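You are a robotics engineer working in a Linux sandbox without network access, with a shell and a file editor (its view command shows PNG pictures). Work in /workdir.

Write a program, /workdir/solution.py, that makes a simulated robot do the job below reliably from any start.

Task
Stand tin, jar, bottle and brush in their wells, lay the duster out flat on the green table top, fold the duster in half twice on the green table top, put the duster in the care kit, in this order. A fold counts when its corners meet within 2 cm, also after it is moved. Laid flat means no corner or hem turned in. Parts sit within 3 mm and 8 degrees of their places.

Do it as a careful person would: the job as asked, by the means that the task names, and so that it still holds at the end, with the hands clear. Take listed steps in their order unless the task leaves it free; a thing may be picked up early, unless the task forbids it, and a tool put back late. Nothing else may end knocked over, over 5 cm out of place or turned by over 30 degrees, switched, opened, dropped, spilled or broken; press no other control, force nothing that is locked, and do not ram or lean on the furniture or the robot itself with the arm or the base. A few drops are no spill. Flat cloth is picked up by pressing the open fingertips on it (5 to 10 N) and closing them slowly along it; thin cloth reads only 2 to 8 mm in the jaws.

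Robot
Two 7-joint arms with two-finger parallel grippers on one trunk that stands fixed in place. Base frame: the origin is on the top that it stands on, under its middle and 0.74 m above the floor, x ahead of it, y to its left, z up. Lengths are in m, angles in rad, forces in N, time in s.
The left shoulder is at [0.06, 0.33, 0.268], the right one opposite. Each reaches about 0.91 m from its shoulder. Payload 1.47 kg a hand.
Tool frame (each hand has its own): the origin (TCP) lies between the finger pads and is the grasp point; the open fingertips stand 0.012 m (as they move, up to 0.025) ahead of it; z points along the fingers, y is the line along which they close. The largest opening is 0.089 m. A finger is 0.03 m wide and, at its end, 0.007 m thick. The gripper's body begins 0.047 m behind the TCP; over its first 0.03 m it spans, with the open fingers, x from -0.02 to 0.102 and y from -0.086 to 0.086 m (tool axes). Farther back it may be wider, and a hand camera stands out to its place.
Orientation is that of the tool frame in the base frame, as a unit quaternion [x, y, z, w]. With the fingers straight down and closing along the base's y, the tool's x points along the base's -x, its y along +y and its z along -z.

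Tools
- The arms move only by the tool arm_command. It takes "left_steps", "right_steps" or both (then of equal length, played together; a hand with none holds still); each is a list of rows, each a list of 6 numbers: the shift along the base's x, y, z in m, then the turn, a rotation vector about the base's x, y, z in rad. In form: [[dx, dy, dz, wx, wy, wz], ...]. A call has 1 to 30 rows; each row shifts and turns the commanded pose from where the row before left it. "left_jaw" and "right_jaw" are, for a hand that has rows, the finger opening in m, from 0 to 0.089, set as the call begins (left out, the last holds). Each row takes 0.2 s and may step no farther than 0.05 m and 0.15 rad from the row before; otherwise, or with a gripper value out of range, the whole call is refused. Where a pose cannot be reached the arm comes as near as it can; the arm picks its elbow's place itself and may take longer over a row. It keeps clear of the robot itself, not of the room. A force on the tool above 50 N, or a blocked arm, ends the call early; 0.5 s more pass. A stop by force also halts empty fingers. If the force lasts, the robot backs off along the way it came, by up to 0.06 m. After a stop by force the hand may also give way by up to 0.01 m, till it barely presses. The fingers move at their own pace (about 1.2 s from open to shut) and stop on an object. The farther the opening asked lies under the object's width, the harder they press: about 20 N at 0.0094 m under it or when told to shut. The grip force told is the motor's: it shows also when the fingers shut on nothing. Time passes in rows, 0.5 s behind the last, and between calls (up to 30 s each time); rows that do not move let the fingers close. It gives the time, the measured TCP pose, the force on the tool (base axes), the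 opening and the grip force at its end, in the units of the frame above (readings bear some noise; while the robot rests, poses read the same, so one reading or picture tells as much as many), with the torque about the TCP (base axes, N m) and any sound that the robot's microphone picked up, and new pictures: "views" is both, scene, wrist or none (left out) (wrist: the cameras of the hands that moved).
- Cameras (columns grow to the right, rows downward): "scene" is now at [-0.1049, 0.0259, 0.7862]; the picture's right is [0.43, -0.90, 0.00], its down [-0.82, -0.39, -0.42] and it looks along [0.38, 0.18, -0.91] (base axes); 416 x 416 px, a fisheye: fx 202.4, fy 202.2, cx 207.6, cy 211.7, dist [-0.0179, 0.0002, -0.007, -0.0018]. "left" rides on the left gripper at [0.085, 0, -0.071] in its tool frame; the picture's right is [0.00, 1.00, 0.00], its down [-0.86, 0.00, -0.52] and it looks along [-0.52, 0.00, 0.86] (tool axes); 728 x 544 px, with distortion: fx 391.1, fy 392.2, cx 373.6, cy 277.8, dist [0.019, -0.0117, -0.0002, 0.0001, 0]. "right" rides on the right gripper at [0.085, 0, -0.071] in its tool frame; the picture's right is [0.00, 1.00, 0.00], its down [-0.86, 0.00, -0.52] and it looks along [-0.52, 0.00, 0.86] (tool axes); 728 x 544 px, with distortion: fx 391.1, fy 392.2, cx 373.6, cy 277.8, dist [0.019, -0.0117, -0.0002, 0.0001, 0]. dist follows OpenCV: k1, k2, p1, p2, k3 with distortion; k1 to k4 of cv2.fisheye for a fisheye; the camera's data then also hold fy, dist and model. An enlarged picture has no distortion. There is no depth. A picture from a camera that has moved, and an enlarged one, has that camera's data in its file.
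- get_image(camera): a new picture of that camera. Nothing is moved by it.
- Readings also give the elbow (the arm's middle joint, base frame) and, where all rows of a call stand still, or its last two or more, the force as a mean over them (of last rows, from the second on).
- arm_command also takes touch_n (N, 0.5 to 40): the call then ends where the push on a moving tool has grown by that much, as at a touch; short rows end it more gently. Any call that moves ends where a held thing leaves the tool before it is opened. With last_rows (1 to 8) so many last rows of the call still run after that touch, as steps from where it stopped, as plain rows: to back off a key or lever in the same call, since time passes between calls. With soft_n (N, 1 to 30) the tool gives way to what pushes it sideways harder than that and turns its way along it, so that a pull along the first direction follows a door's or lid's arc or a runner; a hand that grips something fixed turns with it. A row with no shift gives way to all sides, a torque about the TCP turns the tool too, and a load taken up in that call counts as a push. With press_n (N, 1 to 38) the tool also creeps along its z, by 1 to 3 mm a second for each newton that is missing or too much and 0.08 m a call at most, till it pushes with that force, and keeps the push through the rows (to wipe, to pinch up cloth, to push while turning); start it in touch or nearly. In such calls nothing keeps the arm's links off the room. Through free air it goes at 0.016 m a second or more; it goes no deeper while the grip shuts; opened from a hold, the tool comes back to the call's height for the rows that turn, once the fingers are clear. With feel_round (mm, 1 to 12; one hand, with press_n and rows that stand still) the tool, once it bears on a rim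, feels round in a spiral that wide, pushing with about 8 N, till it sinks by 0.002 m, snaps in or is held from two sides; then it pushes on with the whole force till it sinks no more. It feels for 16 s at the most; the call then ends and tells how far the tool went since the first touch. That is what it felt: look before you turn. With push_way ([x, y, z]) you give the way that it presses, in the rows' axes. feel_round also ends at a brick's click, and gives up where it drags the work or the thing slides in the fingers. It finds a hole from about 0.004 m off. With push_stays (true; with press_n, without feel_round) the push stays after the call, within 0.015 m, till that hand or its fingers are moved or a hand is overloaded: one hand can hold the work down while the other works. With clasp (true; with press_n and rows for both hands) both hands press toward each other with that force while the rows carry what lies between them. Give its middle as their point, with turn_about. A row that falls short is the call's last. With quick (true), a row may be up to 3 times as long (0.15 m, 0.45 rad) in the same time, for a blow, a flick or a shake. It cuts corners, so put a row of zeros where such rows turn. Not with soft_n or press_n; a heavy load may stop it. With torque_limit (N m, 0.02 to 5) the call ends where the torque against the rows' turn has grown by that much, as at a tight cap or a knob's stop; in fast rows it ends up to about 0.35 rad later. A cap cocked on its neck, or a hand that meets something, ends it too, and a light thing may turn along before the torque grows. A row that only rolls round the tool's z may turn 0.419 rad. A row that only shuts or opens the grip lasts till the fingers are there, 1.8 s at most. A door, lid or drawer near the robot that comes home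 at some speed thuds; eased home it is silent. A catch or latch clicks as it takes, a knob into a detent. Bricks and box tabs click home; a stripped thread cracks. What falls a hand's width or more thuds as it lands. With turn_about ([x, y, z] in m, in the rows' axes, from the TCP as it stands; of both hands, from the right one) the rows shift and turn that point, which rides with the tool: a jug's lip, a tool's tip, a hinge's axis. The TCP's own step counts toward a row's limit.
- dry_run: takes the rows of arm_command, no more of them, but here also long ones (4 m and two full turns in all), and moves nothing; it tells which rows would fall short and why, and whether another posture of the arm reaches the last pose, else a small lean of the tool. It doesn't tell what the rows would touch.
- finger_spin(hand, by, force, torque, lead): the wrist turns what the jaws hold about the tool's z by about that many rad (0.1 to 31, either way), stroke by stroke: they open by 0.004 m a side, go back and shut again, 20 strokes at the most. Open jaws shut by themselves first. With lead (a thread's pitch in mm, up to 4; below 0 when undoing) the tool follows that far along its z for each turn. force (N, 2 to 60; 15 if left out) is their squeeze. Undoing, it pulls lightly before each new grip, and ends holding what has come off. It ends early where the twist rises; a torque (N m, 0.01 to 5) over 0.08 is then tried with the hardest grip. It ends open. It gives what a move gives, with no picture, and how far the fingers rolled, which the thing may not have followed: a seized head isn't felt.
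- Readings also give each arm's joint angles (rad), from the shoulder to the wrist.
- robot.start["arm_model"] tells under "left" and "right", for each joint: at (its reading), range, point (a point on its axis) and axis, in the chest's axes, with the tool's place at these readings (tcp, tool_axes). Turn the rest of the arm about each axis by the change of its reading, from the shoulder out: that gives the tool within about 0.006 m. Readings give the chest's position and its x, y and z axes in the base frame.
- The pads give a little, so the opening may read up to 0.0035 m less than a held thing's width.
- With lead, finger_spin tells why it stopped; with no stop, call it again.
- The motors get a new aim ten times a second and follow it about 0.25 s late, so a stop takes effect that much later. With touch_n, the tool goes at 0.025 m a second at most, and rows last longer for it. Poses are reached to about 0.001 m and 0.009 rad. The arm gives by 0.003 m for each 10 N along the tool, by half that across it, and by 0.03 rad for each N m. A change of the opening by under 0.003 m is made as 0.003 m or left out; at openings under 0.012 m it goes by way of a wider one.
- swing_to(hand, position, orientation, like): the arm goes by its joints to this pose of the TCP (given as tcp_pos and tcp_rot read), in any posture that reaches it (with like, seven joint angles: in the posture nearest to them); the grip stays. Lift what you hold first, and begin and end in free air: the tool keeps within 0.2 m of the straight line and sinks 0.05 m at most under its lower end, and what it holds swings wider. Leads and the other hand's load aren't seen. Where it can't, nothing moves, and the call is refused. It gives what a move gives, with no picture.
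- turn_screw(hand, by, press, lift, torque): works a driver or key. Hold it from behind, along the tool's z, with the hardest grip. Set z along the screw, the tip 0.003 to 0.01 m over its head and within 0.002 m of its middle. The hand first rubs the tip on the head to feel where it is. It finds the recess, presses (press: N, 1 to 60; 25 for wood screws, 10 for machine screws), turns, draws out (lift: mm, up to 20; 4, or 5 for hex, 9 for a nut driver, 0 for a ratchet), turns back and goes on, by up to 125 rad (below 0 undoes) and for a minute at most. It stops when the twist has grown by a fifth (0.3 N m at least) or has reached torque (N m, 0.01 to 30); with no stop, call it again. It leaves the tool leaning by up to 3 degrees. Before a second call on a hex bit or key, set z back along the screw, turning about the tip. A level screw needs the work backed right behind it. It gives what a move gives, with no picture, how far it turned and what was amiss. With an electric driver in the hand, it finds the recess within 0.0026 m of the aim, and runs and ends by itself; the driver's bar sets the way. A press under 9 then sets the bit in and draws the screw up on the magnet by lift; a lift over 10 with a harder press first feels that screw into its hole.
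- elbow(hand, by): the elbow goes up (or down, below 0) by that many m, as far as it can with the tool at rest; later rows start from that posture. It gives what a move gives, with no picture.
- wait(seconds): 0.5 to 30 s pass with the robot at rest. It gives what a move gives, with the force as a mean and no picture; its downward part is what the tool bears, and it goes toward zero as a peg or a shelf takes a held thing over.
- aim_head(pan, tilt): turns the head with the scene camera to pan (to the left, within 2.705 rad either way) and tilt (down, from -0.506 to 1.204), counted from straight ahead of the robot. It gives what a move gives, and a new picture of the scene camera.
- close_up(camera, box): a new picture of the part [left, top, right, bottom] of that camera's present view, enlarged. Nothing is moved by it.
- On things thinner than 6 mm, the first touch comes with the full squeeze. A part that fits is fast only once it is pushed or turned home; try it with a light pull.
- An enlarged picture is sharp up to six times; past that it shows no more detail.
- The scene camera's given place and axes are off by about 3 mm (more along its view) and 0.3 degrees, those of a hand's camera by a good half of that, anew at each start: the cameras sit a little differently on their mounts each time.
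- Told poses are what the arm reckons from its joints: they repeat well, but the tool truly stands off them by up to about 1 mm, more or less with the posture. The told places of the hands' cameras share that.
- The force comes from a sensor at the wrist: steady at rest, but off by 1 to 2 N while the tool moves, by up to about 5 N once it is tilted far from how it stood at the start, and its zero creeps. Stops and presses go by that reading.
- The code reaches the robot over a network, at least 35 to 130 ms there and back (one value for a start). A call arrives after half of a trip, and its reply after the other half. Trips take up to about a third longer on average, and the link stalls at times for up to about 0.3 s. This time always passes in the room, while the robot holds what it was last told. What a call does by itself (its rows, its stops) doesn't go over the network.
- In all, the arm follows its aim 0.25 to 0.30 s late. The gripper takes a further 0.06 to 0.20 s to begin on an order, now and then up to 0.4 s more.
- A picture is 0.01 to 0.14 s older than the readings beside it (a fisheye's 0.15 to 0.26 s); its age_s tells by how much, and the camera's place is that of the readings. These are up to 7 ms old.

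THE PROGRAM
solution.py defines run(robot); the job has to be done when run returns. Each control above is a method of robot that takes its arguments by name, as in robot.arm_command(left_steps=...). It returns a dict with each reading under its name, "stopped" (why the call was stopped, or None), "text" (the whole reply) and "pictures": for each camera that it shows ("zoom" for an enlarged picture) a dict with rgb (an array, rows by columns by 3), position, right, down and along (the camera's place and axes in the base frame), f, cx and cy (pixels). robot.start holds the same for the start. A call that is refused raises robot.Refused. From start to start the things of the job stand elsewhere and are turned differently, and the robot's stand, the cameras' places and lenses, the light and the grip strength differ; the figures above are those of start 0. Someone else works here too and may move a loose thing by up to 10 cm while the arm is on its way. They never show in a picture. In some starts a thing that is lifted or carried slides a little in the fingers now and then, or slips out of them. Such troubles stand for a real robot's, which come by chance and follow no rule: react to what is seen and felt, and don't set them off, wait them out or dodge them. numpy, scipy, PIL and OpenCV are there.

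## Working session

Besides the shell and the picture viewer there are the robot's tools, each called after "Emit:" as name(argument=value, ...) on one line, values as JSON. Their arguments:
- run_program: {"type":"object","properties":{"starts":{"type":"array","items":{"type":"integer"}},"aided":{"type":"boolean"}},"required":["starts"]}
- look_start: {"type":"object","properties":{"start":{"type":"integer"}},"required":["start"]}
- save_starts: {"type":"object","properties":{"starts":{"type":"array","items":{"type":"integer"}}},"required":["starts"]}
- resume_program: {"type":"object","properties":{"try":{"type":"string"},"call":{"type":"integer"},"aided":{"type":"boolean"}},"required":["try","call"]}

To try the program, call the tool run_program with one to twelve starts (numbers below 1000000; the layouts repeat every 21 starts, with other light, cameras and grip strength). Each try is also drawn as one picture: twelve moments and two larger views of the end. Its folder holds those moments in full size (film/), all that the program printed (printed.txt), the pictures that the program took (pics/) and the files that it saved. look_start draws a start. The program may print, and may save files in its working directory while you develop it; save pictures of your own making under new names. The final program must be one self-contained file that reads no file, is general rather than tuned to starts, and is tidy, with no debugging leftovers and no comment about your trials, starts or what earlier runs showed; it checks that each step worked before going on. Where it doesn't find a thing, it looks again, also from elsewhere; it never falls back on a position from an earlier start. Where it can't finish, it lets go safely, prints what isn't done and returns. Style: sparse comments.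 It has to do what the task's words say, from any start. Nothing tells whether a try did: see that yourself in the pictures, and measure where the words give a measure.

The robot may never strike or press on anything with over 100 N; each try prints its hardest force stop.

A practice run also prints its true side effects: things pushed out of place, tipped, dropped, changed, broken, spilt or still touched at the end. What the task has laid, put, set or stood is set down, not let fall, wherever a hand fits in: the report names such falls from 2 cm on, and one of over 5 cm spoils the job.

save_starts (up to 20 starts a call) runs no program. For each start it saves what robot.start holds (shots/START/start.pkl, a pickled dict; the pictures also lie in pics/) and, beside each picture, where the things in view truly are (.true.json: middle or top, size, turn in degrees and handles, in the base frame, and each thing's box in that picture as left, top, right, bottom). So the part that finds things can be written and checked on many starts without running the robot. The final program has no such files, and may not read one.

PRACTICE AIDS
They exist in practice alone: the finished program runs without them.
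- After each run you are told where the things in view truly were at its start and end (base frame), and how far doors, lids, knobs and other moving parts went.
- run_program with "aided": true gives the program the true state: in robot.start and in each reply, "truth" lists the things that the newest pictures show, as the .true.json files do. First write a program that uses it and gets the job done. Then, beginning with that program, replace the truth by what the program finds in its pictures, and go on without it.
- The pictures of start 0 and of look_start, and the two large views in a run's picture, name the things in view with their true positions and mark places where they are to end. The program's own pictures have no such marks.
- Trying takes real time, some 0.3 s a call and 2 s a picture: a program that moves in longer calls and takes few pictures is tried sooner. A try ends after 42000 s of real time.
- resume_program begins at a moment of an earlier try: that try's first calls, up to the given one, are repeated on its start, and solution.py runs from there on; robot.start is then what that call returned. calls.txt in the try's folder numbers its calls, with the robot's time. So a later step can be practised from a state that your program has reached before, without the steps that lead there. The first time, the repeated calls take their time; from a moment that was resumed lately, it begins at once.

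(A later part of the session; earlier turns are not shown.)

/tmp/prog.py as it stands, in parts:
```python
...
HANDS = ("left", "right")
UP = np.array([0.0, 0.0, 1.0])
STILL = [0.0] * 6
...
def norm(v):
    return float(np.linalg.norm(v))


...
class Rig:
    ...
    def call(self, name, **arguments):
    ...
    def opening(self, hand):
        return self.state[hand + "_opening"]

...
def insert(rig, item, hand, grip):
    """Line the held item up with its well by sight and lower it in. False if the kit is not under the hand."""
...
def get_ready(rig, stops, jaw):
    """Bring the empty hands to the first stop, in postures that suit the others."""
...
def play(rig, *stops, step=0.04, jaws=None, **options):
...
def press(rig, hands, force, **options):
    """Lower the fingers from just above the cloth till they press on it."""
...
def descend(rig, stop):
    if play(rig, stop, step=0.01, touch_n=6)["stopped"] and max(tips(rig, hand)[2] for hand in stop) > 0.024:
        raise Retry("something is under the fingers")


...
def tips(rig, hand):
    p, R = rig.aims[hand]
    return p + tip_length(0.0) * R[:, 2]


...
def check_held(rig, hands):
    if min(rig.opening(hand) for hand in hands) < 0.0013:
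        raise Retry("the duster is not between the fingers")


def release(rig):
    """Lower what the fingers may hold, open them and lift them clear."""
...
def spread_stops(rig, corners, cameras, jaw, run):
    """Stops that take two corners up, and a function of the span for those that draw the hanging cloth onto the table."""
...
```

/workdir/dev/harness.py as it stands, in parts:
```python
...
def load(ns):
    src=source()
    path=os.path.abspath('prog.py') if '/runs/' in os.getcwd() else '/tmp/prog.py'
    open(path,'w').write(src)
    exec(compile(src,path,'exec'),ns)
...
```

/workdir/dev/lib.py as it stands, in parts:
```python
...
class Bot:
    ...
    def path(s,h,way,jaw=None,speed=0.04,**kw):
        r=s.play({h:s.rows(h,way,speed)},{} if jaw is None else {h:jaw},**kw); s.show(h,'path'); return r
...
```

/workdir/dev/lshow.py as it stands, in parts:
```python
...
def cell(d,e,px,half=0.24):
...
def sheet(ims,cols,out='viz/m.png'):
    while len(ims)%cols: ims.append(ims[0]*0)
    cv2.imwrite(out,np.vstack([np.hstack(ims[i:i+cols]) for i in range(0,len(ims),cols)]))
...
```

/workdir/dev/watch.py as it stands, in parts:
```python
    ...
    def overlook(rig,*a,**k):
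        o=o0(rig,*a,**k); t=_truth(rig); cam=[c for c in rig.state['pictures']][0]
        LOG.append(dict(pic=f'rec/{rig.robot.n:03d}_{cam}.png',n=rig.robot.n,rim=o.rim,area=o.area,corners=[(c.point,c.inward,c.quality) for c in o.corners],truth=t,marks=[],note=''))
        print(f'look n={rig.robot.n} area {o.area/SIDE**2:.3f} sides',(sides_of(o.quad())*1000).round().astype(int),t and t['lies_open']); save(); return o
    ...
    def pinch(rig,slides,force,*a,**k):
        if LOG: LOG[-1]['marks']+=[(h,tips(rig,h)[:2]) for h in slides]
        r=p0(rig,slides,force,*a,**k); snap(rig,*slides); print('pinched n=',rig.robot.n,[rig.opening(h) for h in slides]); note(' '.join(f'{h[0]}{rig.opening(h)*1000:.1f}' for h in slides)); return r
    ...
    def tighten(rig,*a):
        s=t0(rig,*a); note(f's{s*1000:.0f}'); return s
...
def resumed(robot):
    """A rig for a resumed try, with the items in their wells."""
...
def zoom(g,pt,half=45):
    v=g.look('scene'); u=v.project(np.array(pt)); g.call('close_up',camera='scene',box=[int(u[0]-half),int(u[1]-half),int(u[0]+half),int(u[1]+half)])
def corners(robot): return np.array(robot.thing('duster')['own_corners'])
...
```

```bash
cd /workdir; cat src/50_lookout.py src/60_items.py
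```

```text
# ---------------------------------------------------------------- finding things

PARKED = {"left": ([0.36, 0.24, 0.33], down(0.0, 0.35)), "right": ([0.33, -0.385, 0.33], down(0.0, 0.35))}
OUTLOOKS = [("right", [0.33, -0.2, 0.42], down(0.0, 0.05)), ("right", [0.33, -0.2, 0.36], down(0.0, 0.6)),
            ("right", [0.27, -0.06, 0.33], down(0.6, 0.1)), ("right", [0.3, -0.36, 0.3], down(-0.2, -0.1)),
            ("left", [0.36, 0.2, 0.38], down(0.0, 0.1)), ("right", [0.45, -0.2, 0.3], down(1.2, 0.3)),
            ("right", [0.4, -0.25, 0.3], down(-1.2, 0.3))]


class Lookout(Rig):
    def __init__(self, robot):
        super().__init__(robot)
        self.poses, self.filled, self.mounts = {}, set(), {}
        self.cloth, self.green = np.zeros((0, 2)), False
        self.chance = np.random.default_rng(0)

    def view(self, reply, camera):
        view = View(reply["pictures"][camera], self.mounts.get(camera, np.zeros(6)))
        return view.behind(np.vstack([self.body(hand) for hand in HANDS] + [TRUNK]))

    def look(self, camera):
        return self.view(self.call("get_image", camera=camera), camera)

    def extend_table(self, view):
        grid = plan_grid([0.3, 0.0], 0.8, 0.005)
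        self.green = self.green | ndimage.binary_opening(view.sample("table", at(grid, 0.0))[0] > 0.7, iterations=3)
        labels = ndimage.label(ndimage.binary_dilation(self.green, iterations=10))[0] * self.green
        points = grid[self.green & (labels == np.bincount(labels[self.green], minlength=1).argmax())]
        if len(points) > 4000:
            self.table = np.percentile(points, [0.3, 99.7], axis=0).T.ravel()

    def find_table(self):
        self.extend_table(self.view(self.state, "scene"))
        for pan in (0.0, 0.7, -0.7):
            if self.table is None:
                self.extend_table(self.view(self.call("aim_head", pan=pan, tilt=1.15), "scene"))
        if self.table is None:
            raise GiveUp("the green table top is not in sight")

    def table_grid(self, cell):
        x0, x1, y0, y1 = self.table
        return plan_grid([(x0 + x1) / 2, (y0 + y1) / 2], [(x1 - x0) / 2 + 0.02, (y1 - y0) / 2 + 0.02], cell)

    def park(self, hand):
        return self.arrived(hand, *PARKED[hand], 0.02) or self.travel(hand, *PARKED[hand])

    def outlook(self, hand, p, R):
        parked = self.park(other(hand))
        if not self.travel(hand, p, R) or not parked:
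            self.park(other(hand))
            self.travel(hand, p, R)
        return self.look(hand)

    def fit_kit(self, view):
        """The kit's pose as this view has it, or None; the known pose follows."""
        view = view.behind([s for spheres in self.things.values() for s in spheres])

        def guesses():
            if self.kit is not None:
                yield self.kit
            for _, place in match(view, KIT_PATCHES, 0.19, np.arange(90) * np.pi / 45, self.table_grid(0.004)):
                yield place

        best = None, None, 0.0, 0
        for guess in guesses():
            fit = fit_edges(view, lambda eye: kit_edges(eye, self.filled), *upright(guess, guess[2]),
                            [0.01, 0.01, 0.005, 0.005, 0.005, 0.1], (16, 16, 8, 4, 3))
            if fit[2] > best[2] and (fit[2] > 0.6 and fit[3] > 45 or fit[2] > 0.5 and fit[3] > 120):
                best = fit
            if best[2] > 0.8:
                break
        p, R = best[:2]
        if p is None:
            return None
        self.kit = np.r_[p[:2], angle_of(R[:, 0])]
        for item in (item for item in ITEMS if item.name in self.filled):
            self.note(item, upright(placed(item.well, self.kit), self.kit[2], WELL_FLOOR))
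        return p, R

    def calibrate(self, hand, spot):
        """Find how the hand's camera sits on its mount, from views of the kit with the wrist turned."""
        corners, sightings = at(INSERT / 2 + 0.1 * heading(np.arange(4) * np.pi / 2).T, INSERT_TOP), []
        for turn in (0.0, 1.4, -1.4):
            if self.travel(hand, at(spot, 0.19), down(self.arms[hand].bearing(spot) + turn)):
                view = self.look(hand)
                kit = self.fit_kit(view)
                if kit:
                    sightings.append((view, (corners @ kit[1].T + kit[0] - view.eye) @ view.axes))

        def misses(x):
            seen = [view.eye + (x[:3] + c @ turned(x[3:6]).T) @ view.axes.T for view, c in sightings]
            return np.r_[(np.array(seen) - placed(corners, x[6:])).ravel() / 0.0004, x[:6] / 0.003]

        if sightings:
            fit = least_squares(misses, np.r_[np.zeros(6), self.kit])
            print('mount', (fit.x[:6] * 1000).round(1), len(sightings), np.abs(fit.fun[:-6]).max())
            if np.abs(fit.fun[:-6]).max() < 4:
                self.mounts[hand], self.kit = fit.x[:6], fit.x[6:]

    def note(self, item, pose):
        self.poses[item.name], self.things[item.name] = pose, item.spheres(*pose)

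    def forget(self, item):
        self.poses.pop(item.name, None)
        self.things.pop(item.name, None)

    def find(self, view, item, grid):
        """Where the item stands upright in this view, on the table or in the kit; None if it is not seen."""
        best, pose = 0.0, None
        known = self.poses.get(item.name)
        places = match(view, item.patches, 0.06, item.yaws, grid, count=4)
        for score, place in places + ([(0.5, np.r_[known[0][:2], angle_of(known[1][:, 0])])] if known else []):
            if score < 0.2 or place[0] < 0.0:
                continue
            base = 0.0
            if self.kit is not None and box(KIT_HALF)(local(place[:2], self.kit)):
                base = WELL_FLOOR if box(INSERT_HALF, INSERT)(local(place[:2], self.kit)) else TRAY_FLOOR
            ray = at(place, item.height) - view.eye
            guess = upright(place[:2] + ray[:2] * base / ray[2], place[2], base)
            p, R, share, count = fit_edges(view, item.edges, *guess, [0.005, 0.005, 0.003, 0.005, 0.005, 0.1], (10, 5, 3))
            if share > 0.6 and count >= 24 and share + 0.3 * score > best:
                best, pose = share + 0.3 * score, upright(p, angle_of(R[:, 0]), base)
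        return pose

    def survey(self, wanted):
        """Look over the table till the kit and the wanted items are found."""
        missing = {item.name for item in wanted} | {"kit"}
        for number, outlook in enumerate(OUTLOOKS):
            view = self.outlook(*outlook)
            self.extend_table(view)
            if "kit" in missing and self.fit_kit(view):
                missing.remove("kit")
            for item in ITEMS:
                if item.name not in self.filled and (number == 0 or item.name in missing):
                    pose = self.find(view, item, self.table_grid(0.002))
                    if pose:
                        self.note(item, pose)
                        missing.discard(item.name)
            if number == 0:
                grid = self.table_grid(0.01)
                self.cloth = grid[ndimage.binary_opening(view.sample("orange", at(grid, 0.015))[0] > 0.5, iterations=2)]
            if not missing:
                break
        return missing


# ---------------------------------------------------------------- standing the items in their wells

def grasp_pose(item, pose, yaw, pitch):
    R = down(yaw, pitch)
    tip = pose[0] + max(item.tip - 0.004 * abs(pitch), 0.016) * UP
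    return tip - tip_length(item.width) * R[:, 2], R


def hover_over(item, grasp):
    return grasp[0] + max(0.075, item.height + 0.005) * UP, grasp[1]


def hidden(rig, item, grasp):
    """Whether another thing stands between the hand's camera and the item."""
    sight_line = beads((grasp[0] + grasp[1] @ LENS, rig.poses[item.name][0] + item.height * UP, 0.012, 8))
    return any(gap(sight_line, spheres) < 0 for name, spheres in rig.things.items() if name != item.name)


def grasps(rig, item, hand, pitch):
    """Ways (yaw, opening) to take the item at this pitch, the roomiest first."""
    pose, found = rig.poses[item.name], []
    bearing = rig.arms[hand].bearing(pose[0])
    yaws = bearing + np.arange(-7, 8) * 0.3 if item.round else angle_of(pose[1][:, 0]) + np.array([0, np.pi])
    for yaw, spare in itertools.product(yaws, (0.022, 0.012)):
        grasp = grasp_pose(item, pose, yaw, pitch)
        for q in rig.postures(hand, *grasp, item.width + spare, ignore=item.name):
            if rig.trace(hand, q, line(grasp, hover_over(item, grasp)), item.width + spare, ignore=item.name):
                room = min(rig.room(hand, q, item.width + spare + 0.01, ignore=item.name), 0.004)
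                cost = 0.001 * abs(wrap(yaw - bearing)) + 0.008 * hidden(rig, item, grasp) + rig.chance.uniform(0, 0.001)
                found.append((room + 0.5 * spare - cost, yaw, item.width + spare))
                break
    return [way[1:] for way in sorted(found, reverse=True)]


def follow_item(rig, item, hand, pose):
    p, R, share, _ = fit_edges(rig.look(hand), item.edges, *pose, [0.004, 0.004, 0.004, 0.005, 0.005, 0.05])
    return (p, R) if share > 0.45 else None


def take(rig, item, hand, yaw, pitch, jaw):
    """Close the fingers on the item; gives its pose in the tool's frame."""
    def reachable(q):
        return rig.trace(hand, q, line(hover, grasp), jaw, ignore=item.name) is not None

    grasp = grasp_pose(item, rig.poses[item.name], yaw, pitch)
    hover = hover_over(item, grasp)
    if not rig.travel(hand, *hover, jaw, reachable):
        return None
    before, view = rig.poses[item.name], rig.look(hand)
    pose = rig.find(view, item, plan_grid(before[0][:2], 0.15, 0.002))
    if pose is None:
        raise Retry(f"the {item.name} is not where it was")
    turn = 0.0 if item.round else wrap(2 * (angle_of(pose[1][:, 0]) - yaw)) / 2
    if norm(pose[0] - before[0]) > 0.015 or abs(turn) > 0.2:
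        raise Retry(f"the {item.name} has moved")
    rig.note(item, pose)
    grasp = grasp_pose(item, pose, yaw + turn, pitch)
    over = grasp[0] + (item.height - item.tip + 0.02) * UP
    rig.move(hand, over, grasp[1])
    stopped = rig.move(hand, *grasp, step=0.005, touch_n=5)["stopped"]
    if not stopped and not rig.arrived(hand, *grasp, 0.003):
        rig.move(hand, *hover, step=0.02)
        return None
    seen = follow_item(rig, item, hand, pose) or hidden(rig, item, grasp) and pose
    if stopped or not seen or abs((seen[0] - rig.pose(hand)[0]) @ grasp[1][:, 1]) > 0.007:
        rig.move(hand, *hover, step=0.02)
        raise Retry(f"the {item.name} is not between the fingers")
    rig.set_jaws({hand: item.width - 0.01})
    if not holds(rig, item, hand):
        let_go(rig, item, hand, 0.02)
        raise Retry(f"the {item.name} is not gripped squarely")
    seen = follow_item(rig, item, hand, seen) or seen
    rig.forget(item)
    return compose(inverse(rig.pose(hand)), seen)


def holds(rig, item, hand):
    return -0.004 < rig.opening(hand) - item.width < 0.002 and rig.state[hand + "_finger_force"] > 5


def let_go(rig, item, hand, spare):
    rig.set_jaws({hand: min(0.089, max(item.width, rig.opening(hand)) + spare)})
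    rig.shift(hand, (item.height - item.tip + 0.004) * UP, step=0.008)
    rig.shift(hand, max(0.135 - rig.pose(hand)[0][2], 0.03) * UP)


def carry_path(rig, item, hand, grip, goal, q=None, start=None):
    """A low way for the held item to a tool pose where it stands; the way ends above that pose."""
    start, q = (rig.pose(hand), rig.joints(hand)) if start is None else (start, q)
    foot, goal_foot = compose(start, grip)[0], compose(goal, grip)[0]
    others = np.vstack([s for name, s in rig.things.items() if name != item.name] + [TRUNK])
    others = np.vstack([others, np.c_[at(rig.cloth, 0.03), np.full(len(rig.cloth), 0.02)]])
    ahead = at(goal[0] - start[0], 0.0)
    aside, opening = np.cross(UP, unit(ahead)), item.width + 0.004
    bends = [(0.5, 0.0)] + [(t, s * d) for d in (0.05, 0.1, 0.15) for t in (0.5, 0.85, 0.15, 1.15) for s in (-1, 1)]
    for height, long_way, (t, shift) in itertools.product((0.006, 0.038, 0.048, 0.064, 0.108), (False, True), bends):
        rise, end = start[0] + max(height - foot[2], 0) * UP, goal[0] + (height - goal_foot[2]) * UP
        level = line((rise, start[1]), (end, goal[1]), step=0.02, turn=0.1, long_way=long_way)
        level = line((rise, start[1]), (end, goal[1]), step=(norm(ahead) + 1e-3) / (len(level) + 14 * abs(shift) / 0.15),
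                     turn=0.1, long_way=long_way)
        s = np.arange(1, len(level) + 1) / len(level)
        bend = (shift * aside + (t - 0.5) * ahead * (shift != 0)) * (4 * s * (1 - s))[:, None]
        level = [(p + b, R) for (p, R), b in zip(level, bend)]
        loads = [item.spheres(*compose(pose, grip)) for pose in level]
        if all(gap(load, others) > 0.005 and rig.ground(load + [0, 0, 0, 0.01]).max() < height - 0.003 for load in loads):
            path = line(start, (rise, start[1]), step=0.012) + level
            postures = rig.trace(hand, q, path, opening, ignore=item.name)
            if postures and rig.trace(hand, postures[-1], line(level[-1], goal, step=0.02), opening, ignore=item.name):
                return path
    return None


def well_poses(rig, item, grip, hand):
    """Tool poses that stand the held item in its well, the roomiest first."""
    found, well = [], placed(item.well, rig.kit)
    tool = inverse(grip)
    for quarter in range(0, 4, 1 if item.round else 2):
        yaw = rig.kit[2] + quarter * np.pi / 2
        if item.round:
            yaw -= angle_of(perp(tool[1][:2, 1]))
        goal = compose(upright(well, yaw, WELL_FLOOR), tool)
        for q in rig.postures(hand, *goal, item.width + 0.004, ignore=item.name):
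            fingers = hand_spheres(*goal, item.width + 0.004)
            room = min([gap(fingers, s) for name, s in rig.things.items() if name != item.name] + [0.012])
            across = abs(goal[1][:2, 1] @ heading(rig.kit[2]))
            turn = abs(wrap(angle_of(goal[1][:, 0]) - rig.arms[hand].bearing(well)))
            found.append((room + 0.01 * across * (item.name == "tin") - 0.001 * turn, goal))
            break
    return [goal for _, goal in sorted(found, key=lambda entry: -entry[0])]


def free_poses(rig, item, grip, hand):
    """Tool poses that stand the held item on a free spot where the right hand can take it from above."""
    spots, here = rig.table_grid(0.02).reshape(-1, 2), compose(rig.pose(hand), grip)
    x0, x1, y0, y1 = rig.table
    taken = np.vstack([s[:, :2] for s in rig.things.values()] + [rig.cloth, TRUNK[:4, :2]])
    room = np.minimum(cdist(spots, taken).min(1), (np.abs(local(spots, rig.kit)) - KIT_HALF).max(1) + 0.01)
    reach = np.linalg.norm(spots - rig.arms["right"].shoulder[:2], axis=1)
    usable = (room > 0.045) & (reach > 0.25) & (reach < 0.5) & (spots[:, 0] > 0.13) & (spots[:, 0] < x1 - 0.05) \
        & (spots[:, 1] > y0 + 0.05)
    cost = np.linalg.norm(spots - here[0][:2], axis=1) - 6 * np.minimum(room, 0.08)
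    arm, tool = rig.arms[hand], inverse(grip)
    for spot in spots[usable][np.argsort(cost[usable])][:12]:
        for offset in (0.0, 0.6, -0.6, 1.2, -1.2, 1.8, -1.8):
            goal = compose(upright(spot, arm.bearing(spot) + offset - angle_of(-perp(-tool[1][:2, 1]))), tool)
            if next(rig.postures(hand, *goal, item.width + 0.016), None) is not None:
                yield goal


def carry(rig, item, hand, grip, goals):
    for goal in goals:
        path = carry_path(rig, item, hand, grip, goal)
        if path:
            rig.glide({hand: path})
            if not holds(rig, item, hand):
                rig.move(hand, at(rig.pose(hand)[0], 0.15), step=0.02)
                raise Retry(f"the {item.name} slipped from the fingers")
            return rig.arrived(hand, *path[-1])
    return False


def set_down(rig, item, hand):
    p = rig.pose(hand)[0]
    rig.move(hand, at(p, tip_length(item.width) + 0.004), step=0.003, touch_n=3)
    let_go(rig, item, hand, 0.014)


def sight(rig, item, hand, grip):
    """From one picture, the kit's pose and the held item's pose in the tool's frame, where it may have slid."""
    view, tool = rig.look(hand), rig.pose(hand)
    fit = fit_edges(view, item.edges, *compose(tool, grip), [0.001, 0.0004, 0.001, 0.004, 0.02, 0.002], (5, 3, 2), tool[1])
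    if fit[2] < 0.8:
        for tilt, drop, aside in itertools.product((0.0, 0.15, -0.15), (0.0, 0.007), (0.0, 0.007, -0.007)):
            guess = compose(tool, compose((np.array([aside, 0, drop]), turned([0, tilt, 0])), grip))
            wide = fit_edges(view, item.edges, *guess, [0.005, 0.0005, 0.005, 0.004, 0.1, 0.002], (16, 8, 4, 2), tool[1])
            if wide[2] > fit[2] + 0.1 and wide[3] > fit[3]:
                fit = wide
    if fit[2] > 0.5:
        grip = compose(inverse(tool), fit[:2])
    print('   share', round(fit[2], 2), fit[3], (grip[0] * 1000).round(1), 'err ')
    rig.things[item.name] = item.spheres(*compose(tool, grip))
    kit = rig.fit_kit(view)
    rig.forget(item)
    return kit, grip


def insert(rig, item, hand, grip):
    """Line the held item up with its well by sight and lower it in. False if the kit is not under the hand."""
    for nudge in [np.zeros(2)] * 2 + [0.0008 * heading(a) for a in (1.6, 4.7, 0, 3.1)]:
        for height in (0.033, 0.029, 0.027, 0.027, 0.027):
            kit, grip = sight(rig, item, hand, grip)
            if not holds(rig, item, hand):
                raise Retry(f"the {item.name} slipped from the fingers")
            if kit is None:
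                return False
            foot, R = compose(inverse(kit), compose(rig.pose(hand), grip))
            print(item.name, 'err', ((foot - at(item.well, 0)) * 1000).round(2), 'lean', round(lean(R), 4), round(angle_of(R[:, 0]), 3))
            if norm(foot[:2] - item.well) > 0.012:
                return False
            yaw = angle_of(R[:, 0]) if item.round else np.pi * round(angle_of(R[:, 0]) / np.pi)
            aim = compose(compose(kit, upright(item.well + nudge, yaw, height)), inverse(grip))
            if height < 0.028 and foot[2] < 0.03 and norm(foot[:2] - item.well - nudge) < 0.0005 and lean(R) < 0.015:
                break
            rig.move(hand, *aim, step=0.004)
        top = rig.pose(hand)[0][2]
        rig.move(hand, aim[0] - (height - WELL_FLOOR + 0.004) * UP, aim[1], step=0.002, touch_n=4)
        depth = compose(inverse(kit), compose(rig.pose(hand), grip))[0][2]
        print('depth', round(depth, 4), rig.force(hand))
        if depth < WELL_FLOOR + 0.0025:
            return True
        rig.move(hand, at(rig.pose(hand)[0], top + 0.007), step=0.004)
    return False


def seated(rig, item, view):
    """Whether this view shows the item down in its well, rather than on top of the insert."""
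    def edges(eye):
        return [edge for edge in item.edges(eye) if (edge.points[:, 2] > INSERT_TOP - WELL_FLOOR).all()]

    rig.filled.add(item.name)
    rig.note(item, upright(placed(item.well, rig.kit), rig.kit[2], WELL_FLOOR))
    kit = rig.fit_kit(view)
    play = 0.0007 if kit else 0.002
    low, high = (fit_edges(view, edges, *compose(kit or upright(rig.kit, rig.kit[2]), upright(item.well, 0.0, z)),
                           [play, play, play, 0.01, 0.01, 0.02], (6, 4, 3)) for z in (WELL_FLOOR, INSERT_TOP))
    if low[2] > max(0.5, high[2]) and lean(low[1]) < 0.08:
        return True
    rig.filled.remove(item.name)
    return False


def pick(rig, item):
    for hand, pitches in (("right", (0.0, -0.15, -0.3, -0.45, -0.6, 0.2)), ("left", (0.0, 0.25, -0.25, 0.5))):
        if hand == "left":
            rig.park("right")
        for pitch in pitches:
            for yaw, jaw in grasps(rig, item, hand, pitch)[:3]:
                taken = take(rig, item, hand, yaw, pitch, jaw)
                if taken:
                    print('took', item.name, hand, round(yaw, 2), pitch, round(jaw, 3))
                    return hand, pitch, taken
    raise Retry(f"no way to take the {item.name}")


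def stand_once(rig, item):
    if rig.survey([item]):
        raise Retry(f"the {item.name} or the kit is not in sight")
    if norm(local(rig.poses[item.name][0], rig.kit) - item.well) < 0.006:
        over = placed(item.well + [0.03, 0], rig.kit)
        if seated(rig, item, rig.outlook("right", at(over, 0.17), down(rig.arms["right"].bearing(over)))):
            return True
    if "right" not in rig.mounts:
        rig.calibrate("right", placed(INSERT / 2, rig.kit))
    hand, pitch, grip = pick(rig, item)
    try:
        for _ in range(3 if hand == "right" and abs(pitch) < 0.25 else 0):
            if not carry(rig, item, hand, grip, well_poses(rig, item, grip, hand)):
                break
            if insert(rig, item, hand, grip):
                let_go(rig, item, hand, 0.004)
                return seated(rig, item, rig.look(hand))
    finally:
        if holds(rig, item, hand):
            carry(rig, item, hand, grip, free_poses(rig, item, grip, hand))
            set_down(rig, item, hand)
    return False


def stand(rig, item):
    for _ in range(8):
        try:
            if stand_once(rig, item):
                return
        except Retry as trouble:
            print(trouble)
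    raise GiveUp(f"the {item.name} is not in its well")
```

```bash
cd /workdir; cat dev/lshow.py dev/notes.sh dev/tr.sh dev/fake.py dev/feas.py; ls runs | tail -30; cat solution.py
```

```text
"""lshow.py cols px run[:from:to]...: the logged looks as plan views"""
import sys,glob,os,pickle; sys.path.insert(0,'/workdir/dev')
from cshow import *
def cell(d,e,px,half=0.24):
    f=d+'/'+e['pic']; p,st,tag=harness.rec(f); v=View(p); rim=e['rim']
    c=(rim.min(0)+rim.max(0))/2; half=max(0.12,(rim.max(0)-rim.min(0)).max()/2+0.045); s=px/(2*half)
    G=plan_grid(c,half,0.5/s)[::-1,::-1]; im=v.pixels(p['rgb'][...,::-1].copy(),v.project(at(G,0.003))); im=cv2.resize(im,(px,px),interpolation=cv2.INTER_AREA)
    im=np.clip((im*v.gain[::-1]-40)*1.25,0,255).astype(np.uint8)
    uv=lambda q:(int(px/2-(q[1]-c[1])*s),int(px/2-(q[0]-c[0])*s))
    t=e['truth']
    if t:
        for i,q in enumerate(t['own_corners']): cv2.circle(im,uv(q),3,(255,255,0),1,cv2.LINE_AA); cv2.putText(im,str(i),(uv(q)[0]+3,uv(q)[1]+10),0,0.3,(255,255,0),1,cv2.LINE_AA)
    for pt,inw,q in e['corners']:
        if q>0.3: cv2.putText(im,f'{min(q*10,9):.0f}',tuple(np.add(uv(pt-0.016*inw),(-3,3)).tolist()),0,0.33,(255,255,255),1,cv2.LINE_AA)
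    for h,q in e['marks']: cv2.drawMarker(im,uv(q),(255,0,0) if h=='left' else (0,0,160),cv2.MARKER_CROSS,7,2)
    cv2.putText(im,f"{d.split('start')[-1]}#{e['n']} {e['area']/SIDE**2:.2f}/{t['lies_open'] if t else ''}",(2,10),0,0.35,(255,255,255),1,cv2.LINE_AA)
    cv2.putText(im,e['note'],(0,px-3),0,0.33,(255,255,255),1,cv2.LINE_AA)
    return im
def sheet(ims,cols,out='viz/m.png'):
    while len(ims)%cols: ims.append(ims[0]*0)
    cv2.imwrite(out,np.vstack([np.hstack(ims[i:i+cols]) for i in range(0,len(ims),cols)]))
if __name__=='__main__':
    ims=[]
    for a in sys.argv[3:]:
        name,*r=a.split(':'); sl=slice(*[int(x) if x else None for x in r]) if r else slice(None)
        for d in sorted(glob.glob('/workdir/runs/'+name+'*' if 'start' not in name else '/workdir/runs/'+name),key=lambda d:int(d.split('start')[-1])):
            if os.path.exists(d+'/log.pkl'): ims+=[cell(d,e,int(sys.argv[2])) for e in pickle.load(open(d+'/log.pkl','rb'))[sl]]
    sheet(ims,int(sys.argv[1]))
#!/bin/bash
# usage: notes.sh run-prefix [grep-v pattern]
for d in /workdir/runs/$1_start*; do echo -n "== ${d##*_}: "; grep -E '^##|REFUSED|out of reach|thud|passed its|block' $d/trace.txt | grep -vE "${2:- err }" | sed 's/^## //' | cut -c1-${3:-90} | tr '\n' ';' | cut -c1-${4:-900}; echo; done
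#!/bin/bash
# condensed trace of the newest run (or $1)
d=${1:-$(ls -d /workdir/runs/* | tail -1)}
grep -v '^      q' $d/trace.txt | grep -v get_image | sed -e 's/arm_command //' -e "s/'//g" -e 's/ t=[0-9.]* [0-9]*s//' -e 's/, /,/g' -e 's/ {}//' | uniq | cut -c1-${W:-210}
import sys; sys.path.insert(0,'/workdir/dev')
from fit1 import *
import json
class Fake:
    Refused=ValueError
    def __init__(s,i=0): s.start=pickle.load(open(f'/workdir/shots/{i}/start.pkl','rb'))
def things(i):
    T=json.load(open(f'/workdir/shots/{i}/pics/000_scene.true.json')); return T if isinstance(T,list) else T.get('things',T)
def rig_for(i,cls=None):
    g=(cls or Lookout)(Fake(i)); g.find_table()
    k=[t for t in things(i) if t['name']=='care kit' and 'centre' in t][0]
    g.kit=np.r_[k['centre'][:2],np.radians(k['yaw'])]
    for it in ITEMS: g.filled.add(it.name); g.note(it,upright(placed(it.well,g.kit),g.kit[2],WELL_FLOOR))
    return g
class Kin(Fake):
    """Plays the moves on the kinematic model."""
    def __init__(s,i):
        super().__init__(i); c=np.array(s.start['chest position']); s.A={h:Arm(s.start['arm_model'][h],c) for h in HANDS}
        s.q={h:np.array(s.start[h+'_joint angles']) for h in HANDS}; s.o={h:0.089 for h in HANDS}; s.log=[]; s.start.update(s.out())
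    def out(s):
        r=dict(text='',stopped=None,clock=1.0)
        for h in HANDS:
            p,R=s.A[h].fk(s.q[h])[:2]; r.update({h+'_tcp_pos':p,h+'_tcp_rot':Rotation.from_matrix(R).as_quat(),h+'_joint angles':s.q[h],h+'_opening':s.o[h]})
        return r
    def arm_command(s,**k):
        for h in HANDS:
            p,R=s.A[h].fk(s.q[h])[:2]; s.o[h]=k.get(h+'_jaw',s.o[h])
            for r in k.get(h+'_steps',[]):
                p=p+r[:3]; R=turned(r[3:])@R; q=s.A[h].converge(s.q[h],p,R); s.q[h]=s.q[h] if q is None else q
        s.log.append('m'); return s.out()
    def swing_to(s,hand,like,**k): s.q[hand]=np.array(like); s.log.append('S'); return s.out()
    def elbow(s,hand,by):
        a=s.A[hand]; q=s.q[hand]; p,R,P,_=a.fk(q); w=a.swivel(q)
        c=[a.converge(q,p,R,w+d,20) for d in np.linspace(-0.4,0.4,17) if (w+d)*w>=0]
        s.q[hand]=min((v for v in c if v is not None),key=lambda v:abs(a.fk(v)[2][3,2]-P[3,2]-by)); s.log.append('e'); return s.out()
def kin_for(i):
    g0=rig_for(i); g=Lookout(Kin(i)); g.table,g.kit,g.things=g0.table,g0.kit,g0.things; g.berth=0.008; g.look=lambda cam:None; return g
import sys,time,glob,collections; sys.path.insert(0,'/workdir/dev')
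from fake import *
exec(open('/workdir/dev/exp.py').read())
def terms(g,h,q,opening,partner=NOBODY):
    arm=g.arms[h]; upper,lower,tool=arm.spheres(q,opening); moving=np.vstack([upper[5:],lower,tool]); j=np.minimum(q-arm.limits[:,0],arm.limits[:,1]-q).argmin()
    T={f'lim{j}':(arm.slack(q)-0.04)/10,'wall':g.table[3]-0.005-(moving[:,1]+moving[:,3]).max(),'trunk':gap(moving,TRUNK)-0.015,
       'self':gap(np.vstack([lower[3:],tool]),upper[:9])-0.01,'things':gap(tool,np.vstack(list(g.things.values())))-0.004,'ground':(tool[:,2]-tool[:,3]*0.9-g.ground(tool)).min()+0.002,
       'q2':abs(q[1])-0.25 if h=='left' else 1}
    return [n for n,v in T.items() if v<0]
def reason(g,S,jaw):
    out=[]
    for h in S[0]:
        best=(-1,'start')
        for sw in (0.8,1.0,0.55,0.3,0) if h=='left' else (0,-0.35,0.35,-0.7,0.7):
            q=g.arms[h].posture(*S[0][h],sw); msg=None; n=0
            if q is None: continue
            for k in range(len(S)-1):
                for pose in line(S[k][h],S[k+1][h]):
                    if msg: break
                    q=g.arms[h].advance(q,*pose); n+=1
                    bad=['ik'] if q is None else terms(g,h,q,jaw if k<2 else 0.01)
                    if bad: msg=f'{bad[0]}@{k}'
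            if not msg: best=(999,None); break
            elif n>best[0]: best=(n,msg)
        if best[1]: out.append(h[0]+best[1])
    return '+'.join(out) or 'partner'
class K:
    def __init__(s,p,inw,q): s.point,s.inward,s.quality,s.angle=p,inw,q,np.pi/2
def cases(pattern):
    for d in sorted(glob.glob(pattern)):
        i=int(d.split('start')[-1]); seen=set()
        for e in pickle.load(open(d+'/log.pkl','rb')):
            if not 0.38<e['area']/SIDE**2<0.9: continue
            T=np.array(e['truth']['own_corners'])[:,:2]; ks=[K(*c) for c in e['corners']]
            near=[min(ks,key=lambda k:norm(k.point-t)) for t in T]; ok=[norm(k.point-t)<0.02 for k,t in zip(near,T)]
            for a in range(4):
                b=(a+1)%4; key=tuple((np.r_[T[a],T[b]]*30).round())
                if ok[a] and ok[b] and norm(T[a]-T[b])>0.2 and key not in seen: seen.add(key); yield i,e['n'],(near[a],near[b])
035_start2
036_start2
037_start2
038_start2
039_start2
040_start2
041_start2
042_start2
043_start2
044_start0
044_start1
044_start2
044_start3
045_start1
046_start0
046_start2
046_start3
046_start4
047_start3
047_start4
047_start5
048_start3
048_start4
048_start5
049_start19
049_start4
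049_start5
049_start6
050_start4
051_start4
import sys; sys.path.insert(0,'/workdir/dev')
import harness; harness.load(globals()); exec(open('/workdir/dev/watch.py').read())
import inspect
src=open('/workdir/src/80_flatten.py').read()
src=src[src.index('def spread_stops'):src.index('def spread(')]
src=src.replace("end = rig.table[1] - 0.055 - (way < 0) * run","run=0.34; end = rig.table[1] + 0.02 - run").replace("((-run, 0.255), (-0.245, 0.24), (-0.015, 0.01), (0.0, 0.008))","((-run, 0.12), (-run+0.12, 0.04), (-0.015, 0.012), (0.0, 0.008))")
exec(src)
def run(robot):
    robot,g=resumed(robot); g.berth=0.008; g.cloth=np.array([[0.4,0.13]]); o=overlook(g); C=corners(robot)[:,:2]
    pair=[min(o.corners,key=lambda k:norm(k.point-C[i])) for i in (0,1)]
    spread(g,pair,0.045,5); o=overlook(g)
```

View /workdir/start0/pics/000_scene.png

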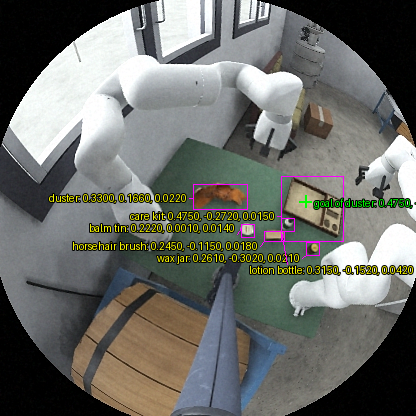

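```bash
cd /workdir; python dev/lshow.py 8 190 049_start4 049_start5; cat dev/cshow.py | head -20; cat dev/exp.py
```

```text
"""cshow.py cols width pics...: pictures with the true corners marked"""
import sys; sys.path.insert(0,'/workdir/dev')
from fit1 import *
def marked(f,crop=False):
    p,st,tag=harness.rec(f); v=View(p); im=p['rgb'][...,::-1].copy()
    for t in st.get('truth') or []:
        if t['name']=='duster':
            for i,u in enumerate(v.project(np.array(t['own_corners']))):
                u=tuple(int(x) for x in u.clip(-999,9999)); cv2.circle(im,u,7,(255,255,0),1,cv2.LINE_AA); cv2.putText(im,str(i),(u[0]+8,u[1]-4),0,0.6,(255,255,0),1,cv2.LINE_AA)
    return im
def montage(ims,names,cols,w,out='viz/m.png'):
    h=int(w*544/728); cs=[]
    for im,n in zip(ims,names):
        s=min(w/im.shape[1],h/im.shape[0]); im=cv2.resize(im,None,fx=s,fy=s,interpolation=cv2.INTER_AREA if s<1 else cv2.INTER_CUBIC)
        c=np.zeros((h,w,3),np.uint8); c[:min(h,im.shape[0]),:min(w,im.shape[1])]=im[:h,:w]; cv2.putText(c,n,(3,14),0,0.45,(255,255,255),1); cs.append(c)
    while len(cs)%cols: cs.append(cs[0]*0)
    cv2.imwrite(out,np.vstack([np.hstack(cs[i:i+cols]) for i in range(0,len(cs),cols)]))
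def short(f): return f.split('/')[-3][-11:].replace('start','s')+' '+f.split('/')[-1][:-4]
if __name__=='__main__':
    fs=sys.argv[3:]; montage([marked(f) for f in fs],[short(f) for f in fs],int(sys.argv[1]),int(sys.argv[2]))
def setup(robot):
    robot=harness.Spy(robot); g=Lookout(robot); robot.tag='cloth'
    g.table=np.array([-0.09,0.59,-0.45,0.475]); g.kit=np.array([0.446,-0.211,1.55])
    harness.quiet(globals())
    return robot,g
def corners(robot): return np.array(robot.thing('duster')['own_corners'])
def now(g,hands=HANDS): return {h:g.aims[h] for h in hands}
def snap(g,*cams):
    for c in cams or ('scene',): g.call('get_image',camera=c)
def things_from_truth(g,robot):
    for it in ITEMS:
        try: t=robot.thing(it.name); g.note(it,upright(t['centre'][:2],np.radians(t['yaw'])+np.pi/2,t['foot_top_z'][0]))
        except StopIteration: pass
def zoomat(g,cam,pt,half=120):
    u=View(g.state['pictures'][cam]).project(at(pt,0.0)); u=np.clip(u,[half,half*0.75],[728-half,544-half*0.75])
    keep=g.state['pictures']
    g.call('close_up',camera=cam,box=[int(u[0]-half),int(u[1]-half*0.75),int(u[0]+half),int(u[1]+half*0.75)]); g.state['pictures']=keep
def overhead(g,c,h=0.44,hand='left'):
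    for yaw in (0.0,-0.4,0.4,-0.8):
        R=down(yaw,0.5); p=at(c,h)-R@[0.085,0,-0.071]-at(0.03*heading(yaw),0)
        if g.park(other(hand)) and g.travel(hand,p,R,0.089): break
    snap(g,hand)
def why(g,paths,opening=0.01):
    q={h:g.joints(h) for h in HANDS}
    for k,poses in enumerate(zip(*paths.values())):
        for h,pose in zip(paths,poses):
            q[h]=g.arms[h].advance(q[h],*pose)
            if q[h] is None: return f'row {k} {h} no ik'
        for h in paths:
            arm=g.arms[h]; upper,lower,tool=arm.spheres(q[h],opening); partner=g.body(other(h),q[other(h)],opening); moving=np.vstack([upper[5:],lower,tool])
            T=dict(slack=(arm.slack(q[h])-0.04)/10,wall=g.table[3]-0.005-(moving[:,1]+moving[:,3]).max(),far=g.table[1]+0.12-(tool[:,0]+tool[:,3]).max(),trunk=gap(moving,TRUNK)-0.015,partner=gap(moving,partner)-0.005,
                   self=gap(np.vstack([lower[3:],tool]),upper[:9])-0.01,things=gap(tool,np.vstack(list(g.things.values())))-0.004 if g.things else 1,ground=(tool[:,2]-tool[:,3]*0.9-g.ground(tool)).min()+0.002,low=(lower[:,2]-lower[:,3]).min()-0.05)
            bad={n:round(float(v),4) for n,v in T.items() if v<0}
            if bad: return f'row {k} {h} {bad} q={q[h].round(2)} p={poses[0][0].round(3)}'
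def terms(g,h,q,opening,partner=NOBODY):
    arm=g.arms[h]; upper,lower,tool=arm.spheres(q,opening); moving=np.vstack([upper[5:],lower,tool])
    T=dict(slack=(arm.slack(q)-0.04)/10,wall=g.table[3]-0.005-(moving[:,1]+moving[:,3]).max(),far=g.table[1]+0.12-(tool[:,0]+tool[:,3]).max(),trunk=gap(moving,TRUNK)-0.015,partner=gap(moving,partner)-0.005,
           self=gap(np.vstack([lower[3:],tool]),upper[:9])-0.01,things=gap(tool,np.vstack(list(g.things.values())))-0.004 if g.things else 1,ground=(tool[:,2]-tool[:,3]*0.9-g.ground(tool)).min()+0.002,low=(lower[:,2]-lower[:,3]).min()-0.05,
           q2=abs(q[1])-0.25 if h=='left' else 1)
    return {n:round(float(v),4) for n,v in T.items() if v<0}
def diagnose(g,S,jaw):
    ok={}
    for h in S[0]:
        ok[h]=[]
        for sw in (0.8,1.0,0.55,0.3,0) if h=='left' else (0,-0.35,0.35,-0.7,0.7):
            q=q0=g.arms[h].posture(*S[0][h],sw); msg='no start' if q is None else None
            for k in range(len(S)-1):
                for pose in line(S[k][h],S[k+1][h]):
                    if msg: break
                    q=g.arms[h].advance(q,*pose)
                    bad='ik' if q is None else terms(g,h,q,jaw if k==0 else 0.01)
                    if bad: msg=f'leg {k} {bad} {pose[0].round(2)}'
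            print(h,sw,msg)
            if not msg: ok[h].append(q0)
    if len(ok)==2 and all(ok.values()):
        for h in ok: g.state[h+'_joint angles']=ok[h][0]
        print('both',why(g,together(*S)))
```

View /workdir/viz/m.png

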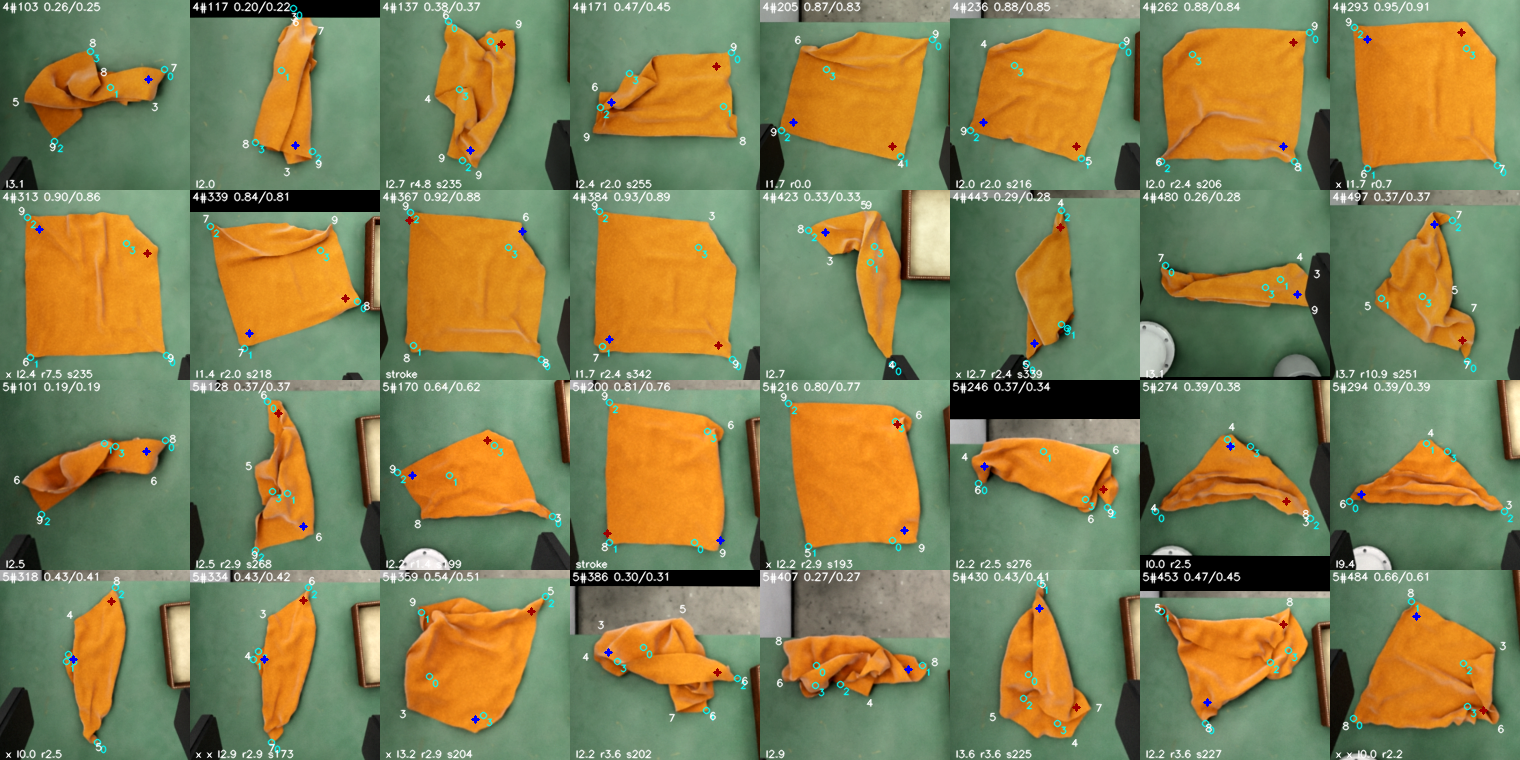

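```bash
cd /workdir; cat > solution.py <<'EOF'
import sys; sys.path.insert(0,'/workdir/dev')
import harness; harness.load(globals()); exec(open('/workdir/dev/watch.py').read())
def grip_point(corner): return corner.point+0.025*corner.inward
def shake(g,rows):
    rows=[list(r)+[0,0,0] for r in rows]
    r=g.call('arm_command',left_steps=rows,right_steps=rows,quick=True); print('shake',r['stopped'],[g.opening(h) for h in HANDS])
def run(robot):
    robot,g=resumed(robot); g.berth=0.008; g.cloth=np.array([[0.4,0.13]]); o=overlook(g); C=corners(robot)[:,:2]
    pair=[min(o.corners,key=lambda k:norm(k.point-C[i])) for i in (0,1)]
    rig=g; jaw=0.04
    for run_, order, flips in itertools.product((0.31, 0.275), (1, -1), ((0, 0), (np.pi, np.pi), (0, np.pi), (np.pi, 0))):
        cs = dict(zip(HANDS, sorted(pair, key=lambda corner: -corner.point[1])[::order]))
        lift, lay, most = spread_stops(rig, cs, dict(zip(HANDS, flips)), jaw, run_)
        if get_ready(rig, lift + lay(min(most, 0.24)), jaw): break
    descend(rig, lift[1])
    pinch(rig,{h:np.zeros(2) for h in HANDS},5); check_held(rig,HANDS)
    play(rig,*lift[2:],step=0.03); span=tighten(rig,most)
    mid=lambda:(tips(g,'left')+tips(g,'right'))/2-0.15*UP
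    def see(tag):
        zoom(g,mid(),70); print(tag,corners(robot).round(3).tolist())
    see('hung')
    shake(g,[(-0.06,0,0),(0.12,0,0),(-0.12,0,0),(0.12,0,0),(-0.12,0,0),(0.06,0,0),(0,0,0),(0,0,0)]); g.call('wait',seconds=1.0); see('fast x')
    shake(g,[(-0.12,0,0),(0,0,0),(0.14,0,0),(0,0,0),(-0.14,0,0),(0,0,0),(0.12,0,0),(0,0,0)]); g.call('wait',seconds=1.0); see('slow x')
    shake(g,[(0,0,0.12),(0,0,0),(0,0,-0.14),(0,0,0.14),(0,0,-0.14),(0,0,0.14),(0,0,-0.12),(0,0,0)]); g.call('wait',seconds=1.0); see('z')
    play(rig,*lay(span),step=0.03)
    press(rig,HANDS,4)
    rig.call("arm_command",left_steps=[STILL]*6,right_steps=[STILL]*6,left_jaw=0.05,right_jaw=0.05,press_n=4,push_way=[0,0,-1])
    release(rig); overlook(g)
EOF
```

```text
(no output)
```

Emit:
resume_program(try="049_start4", call=293, aided=true)

```text
start 4: the program ran to its end; ended at 572 s after 53 calls; force stops 0; side effects: none; picture: runs/052_start4/film.png
truly, at the start (base frame, m): care kit middle [0.46, -0.238, 0.015], turned 89.0 degrees; horsehair brush middle [0.238, -0.107, 0.018], turned 162.0 degrees; balm tin middle [0.263, -0.349, 0.014], turned -115.0 degrees; wax jar middle [0.166, -0.18, 0.021], turned 34.0 degrees; lotion bottle middle [0.327, 0.007, 0.042], turned 154.0 degrees; duster middle [0.32, 0.21, 0.016], its own corners [[0.358, 0.094, 0.001], [0.325, 0.194, 0.001], [0.223, 0.299, 0.001], [0.392, 0.233, 0.001]], 25% lying open; green table top top [0.25, 0.012, 0.0], turned 0.0 degrees; care kit top [0.461, -0.188, 0.005], turned 89.0 degrees
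truly, at the end (base frame, m): care kit middle [0.46, -0.238, 0.015], turned 89.0 degrees; horsehair brush middle [0.457, -0.337, 0.03], turned 179.0 degrees; balm tin middle [0.521, -0.327, 0.026], turned -112.0 degrees; wax jar middle [0.395, -0.314, 0.033], turned -23.0 degrees; lotion bottle middle [0.392, -0.36, 0.054], turned 11.0 degrees; duster middle [0.342, 0.127, 0.003], its own corners [[0.199, -0.015, 0.009], [0.231, 0.24, 0.001], [0.479, 0.276, 0.001], [0.431, 0.044, 0.001]], 90% lying open; green table top top [0.25, 0.012, 0.0], turned 0.0 degrees; care kit top [0.461, -0.188, 0.005], turned 89.0 degrees
```

```bash
cd /workdir; dev/notes.sh 052 xxx 200 2000; python - <<'EOF'
import sys,glob; sys.path.insert(0,'dev')
from lshow import *
d='runs/052_start4'
ims=[cv2.resize(cv2.imread(f),(300,300)) for f in sorted(glob.glob(d+'/rec/*zoom.png'))]
ims+=[cell(d,e,300) for e in pickle.load(open(d+'/log.pkl','rb'))[-1:]]
sheet(ims,5)
EOF
```

```text
== start4: look n=3 area 0.945 sides [289 264 291 233] 0.91;pinched n= 19 [0.0041, 0.002];hung [[0.512, -0.015, 0.314], [0.537, 0.226, 0.271], [0.579, 0.264, 0.069], [0.545, 0.017, 0.078]];shake None [0.002, 0.002];fast x [[0.512, -0.015, 0.314], [0.535, 0.228, 0.271], [0.587, 0.261, 0.068], [0.558, 0.017, 0.072]];shake None [0.002, 0.002];slow x [[0.511, -0.015, 0.313], [0.54, 0.238, 0.271], [0.577, 0.257, 0.066], [0.526, 0.011, 0.076]];shake None [0.002, 0.002];z [[0.512, -0.015, 0.314], [0.54, 0.237, 0.271], [0.58, 0.258, 0.067], [0.537, 0.013, 0.074]];look n=53 area 0.920 sides [266 260 290 230] 0.9;
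```

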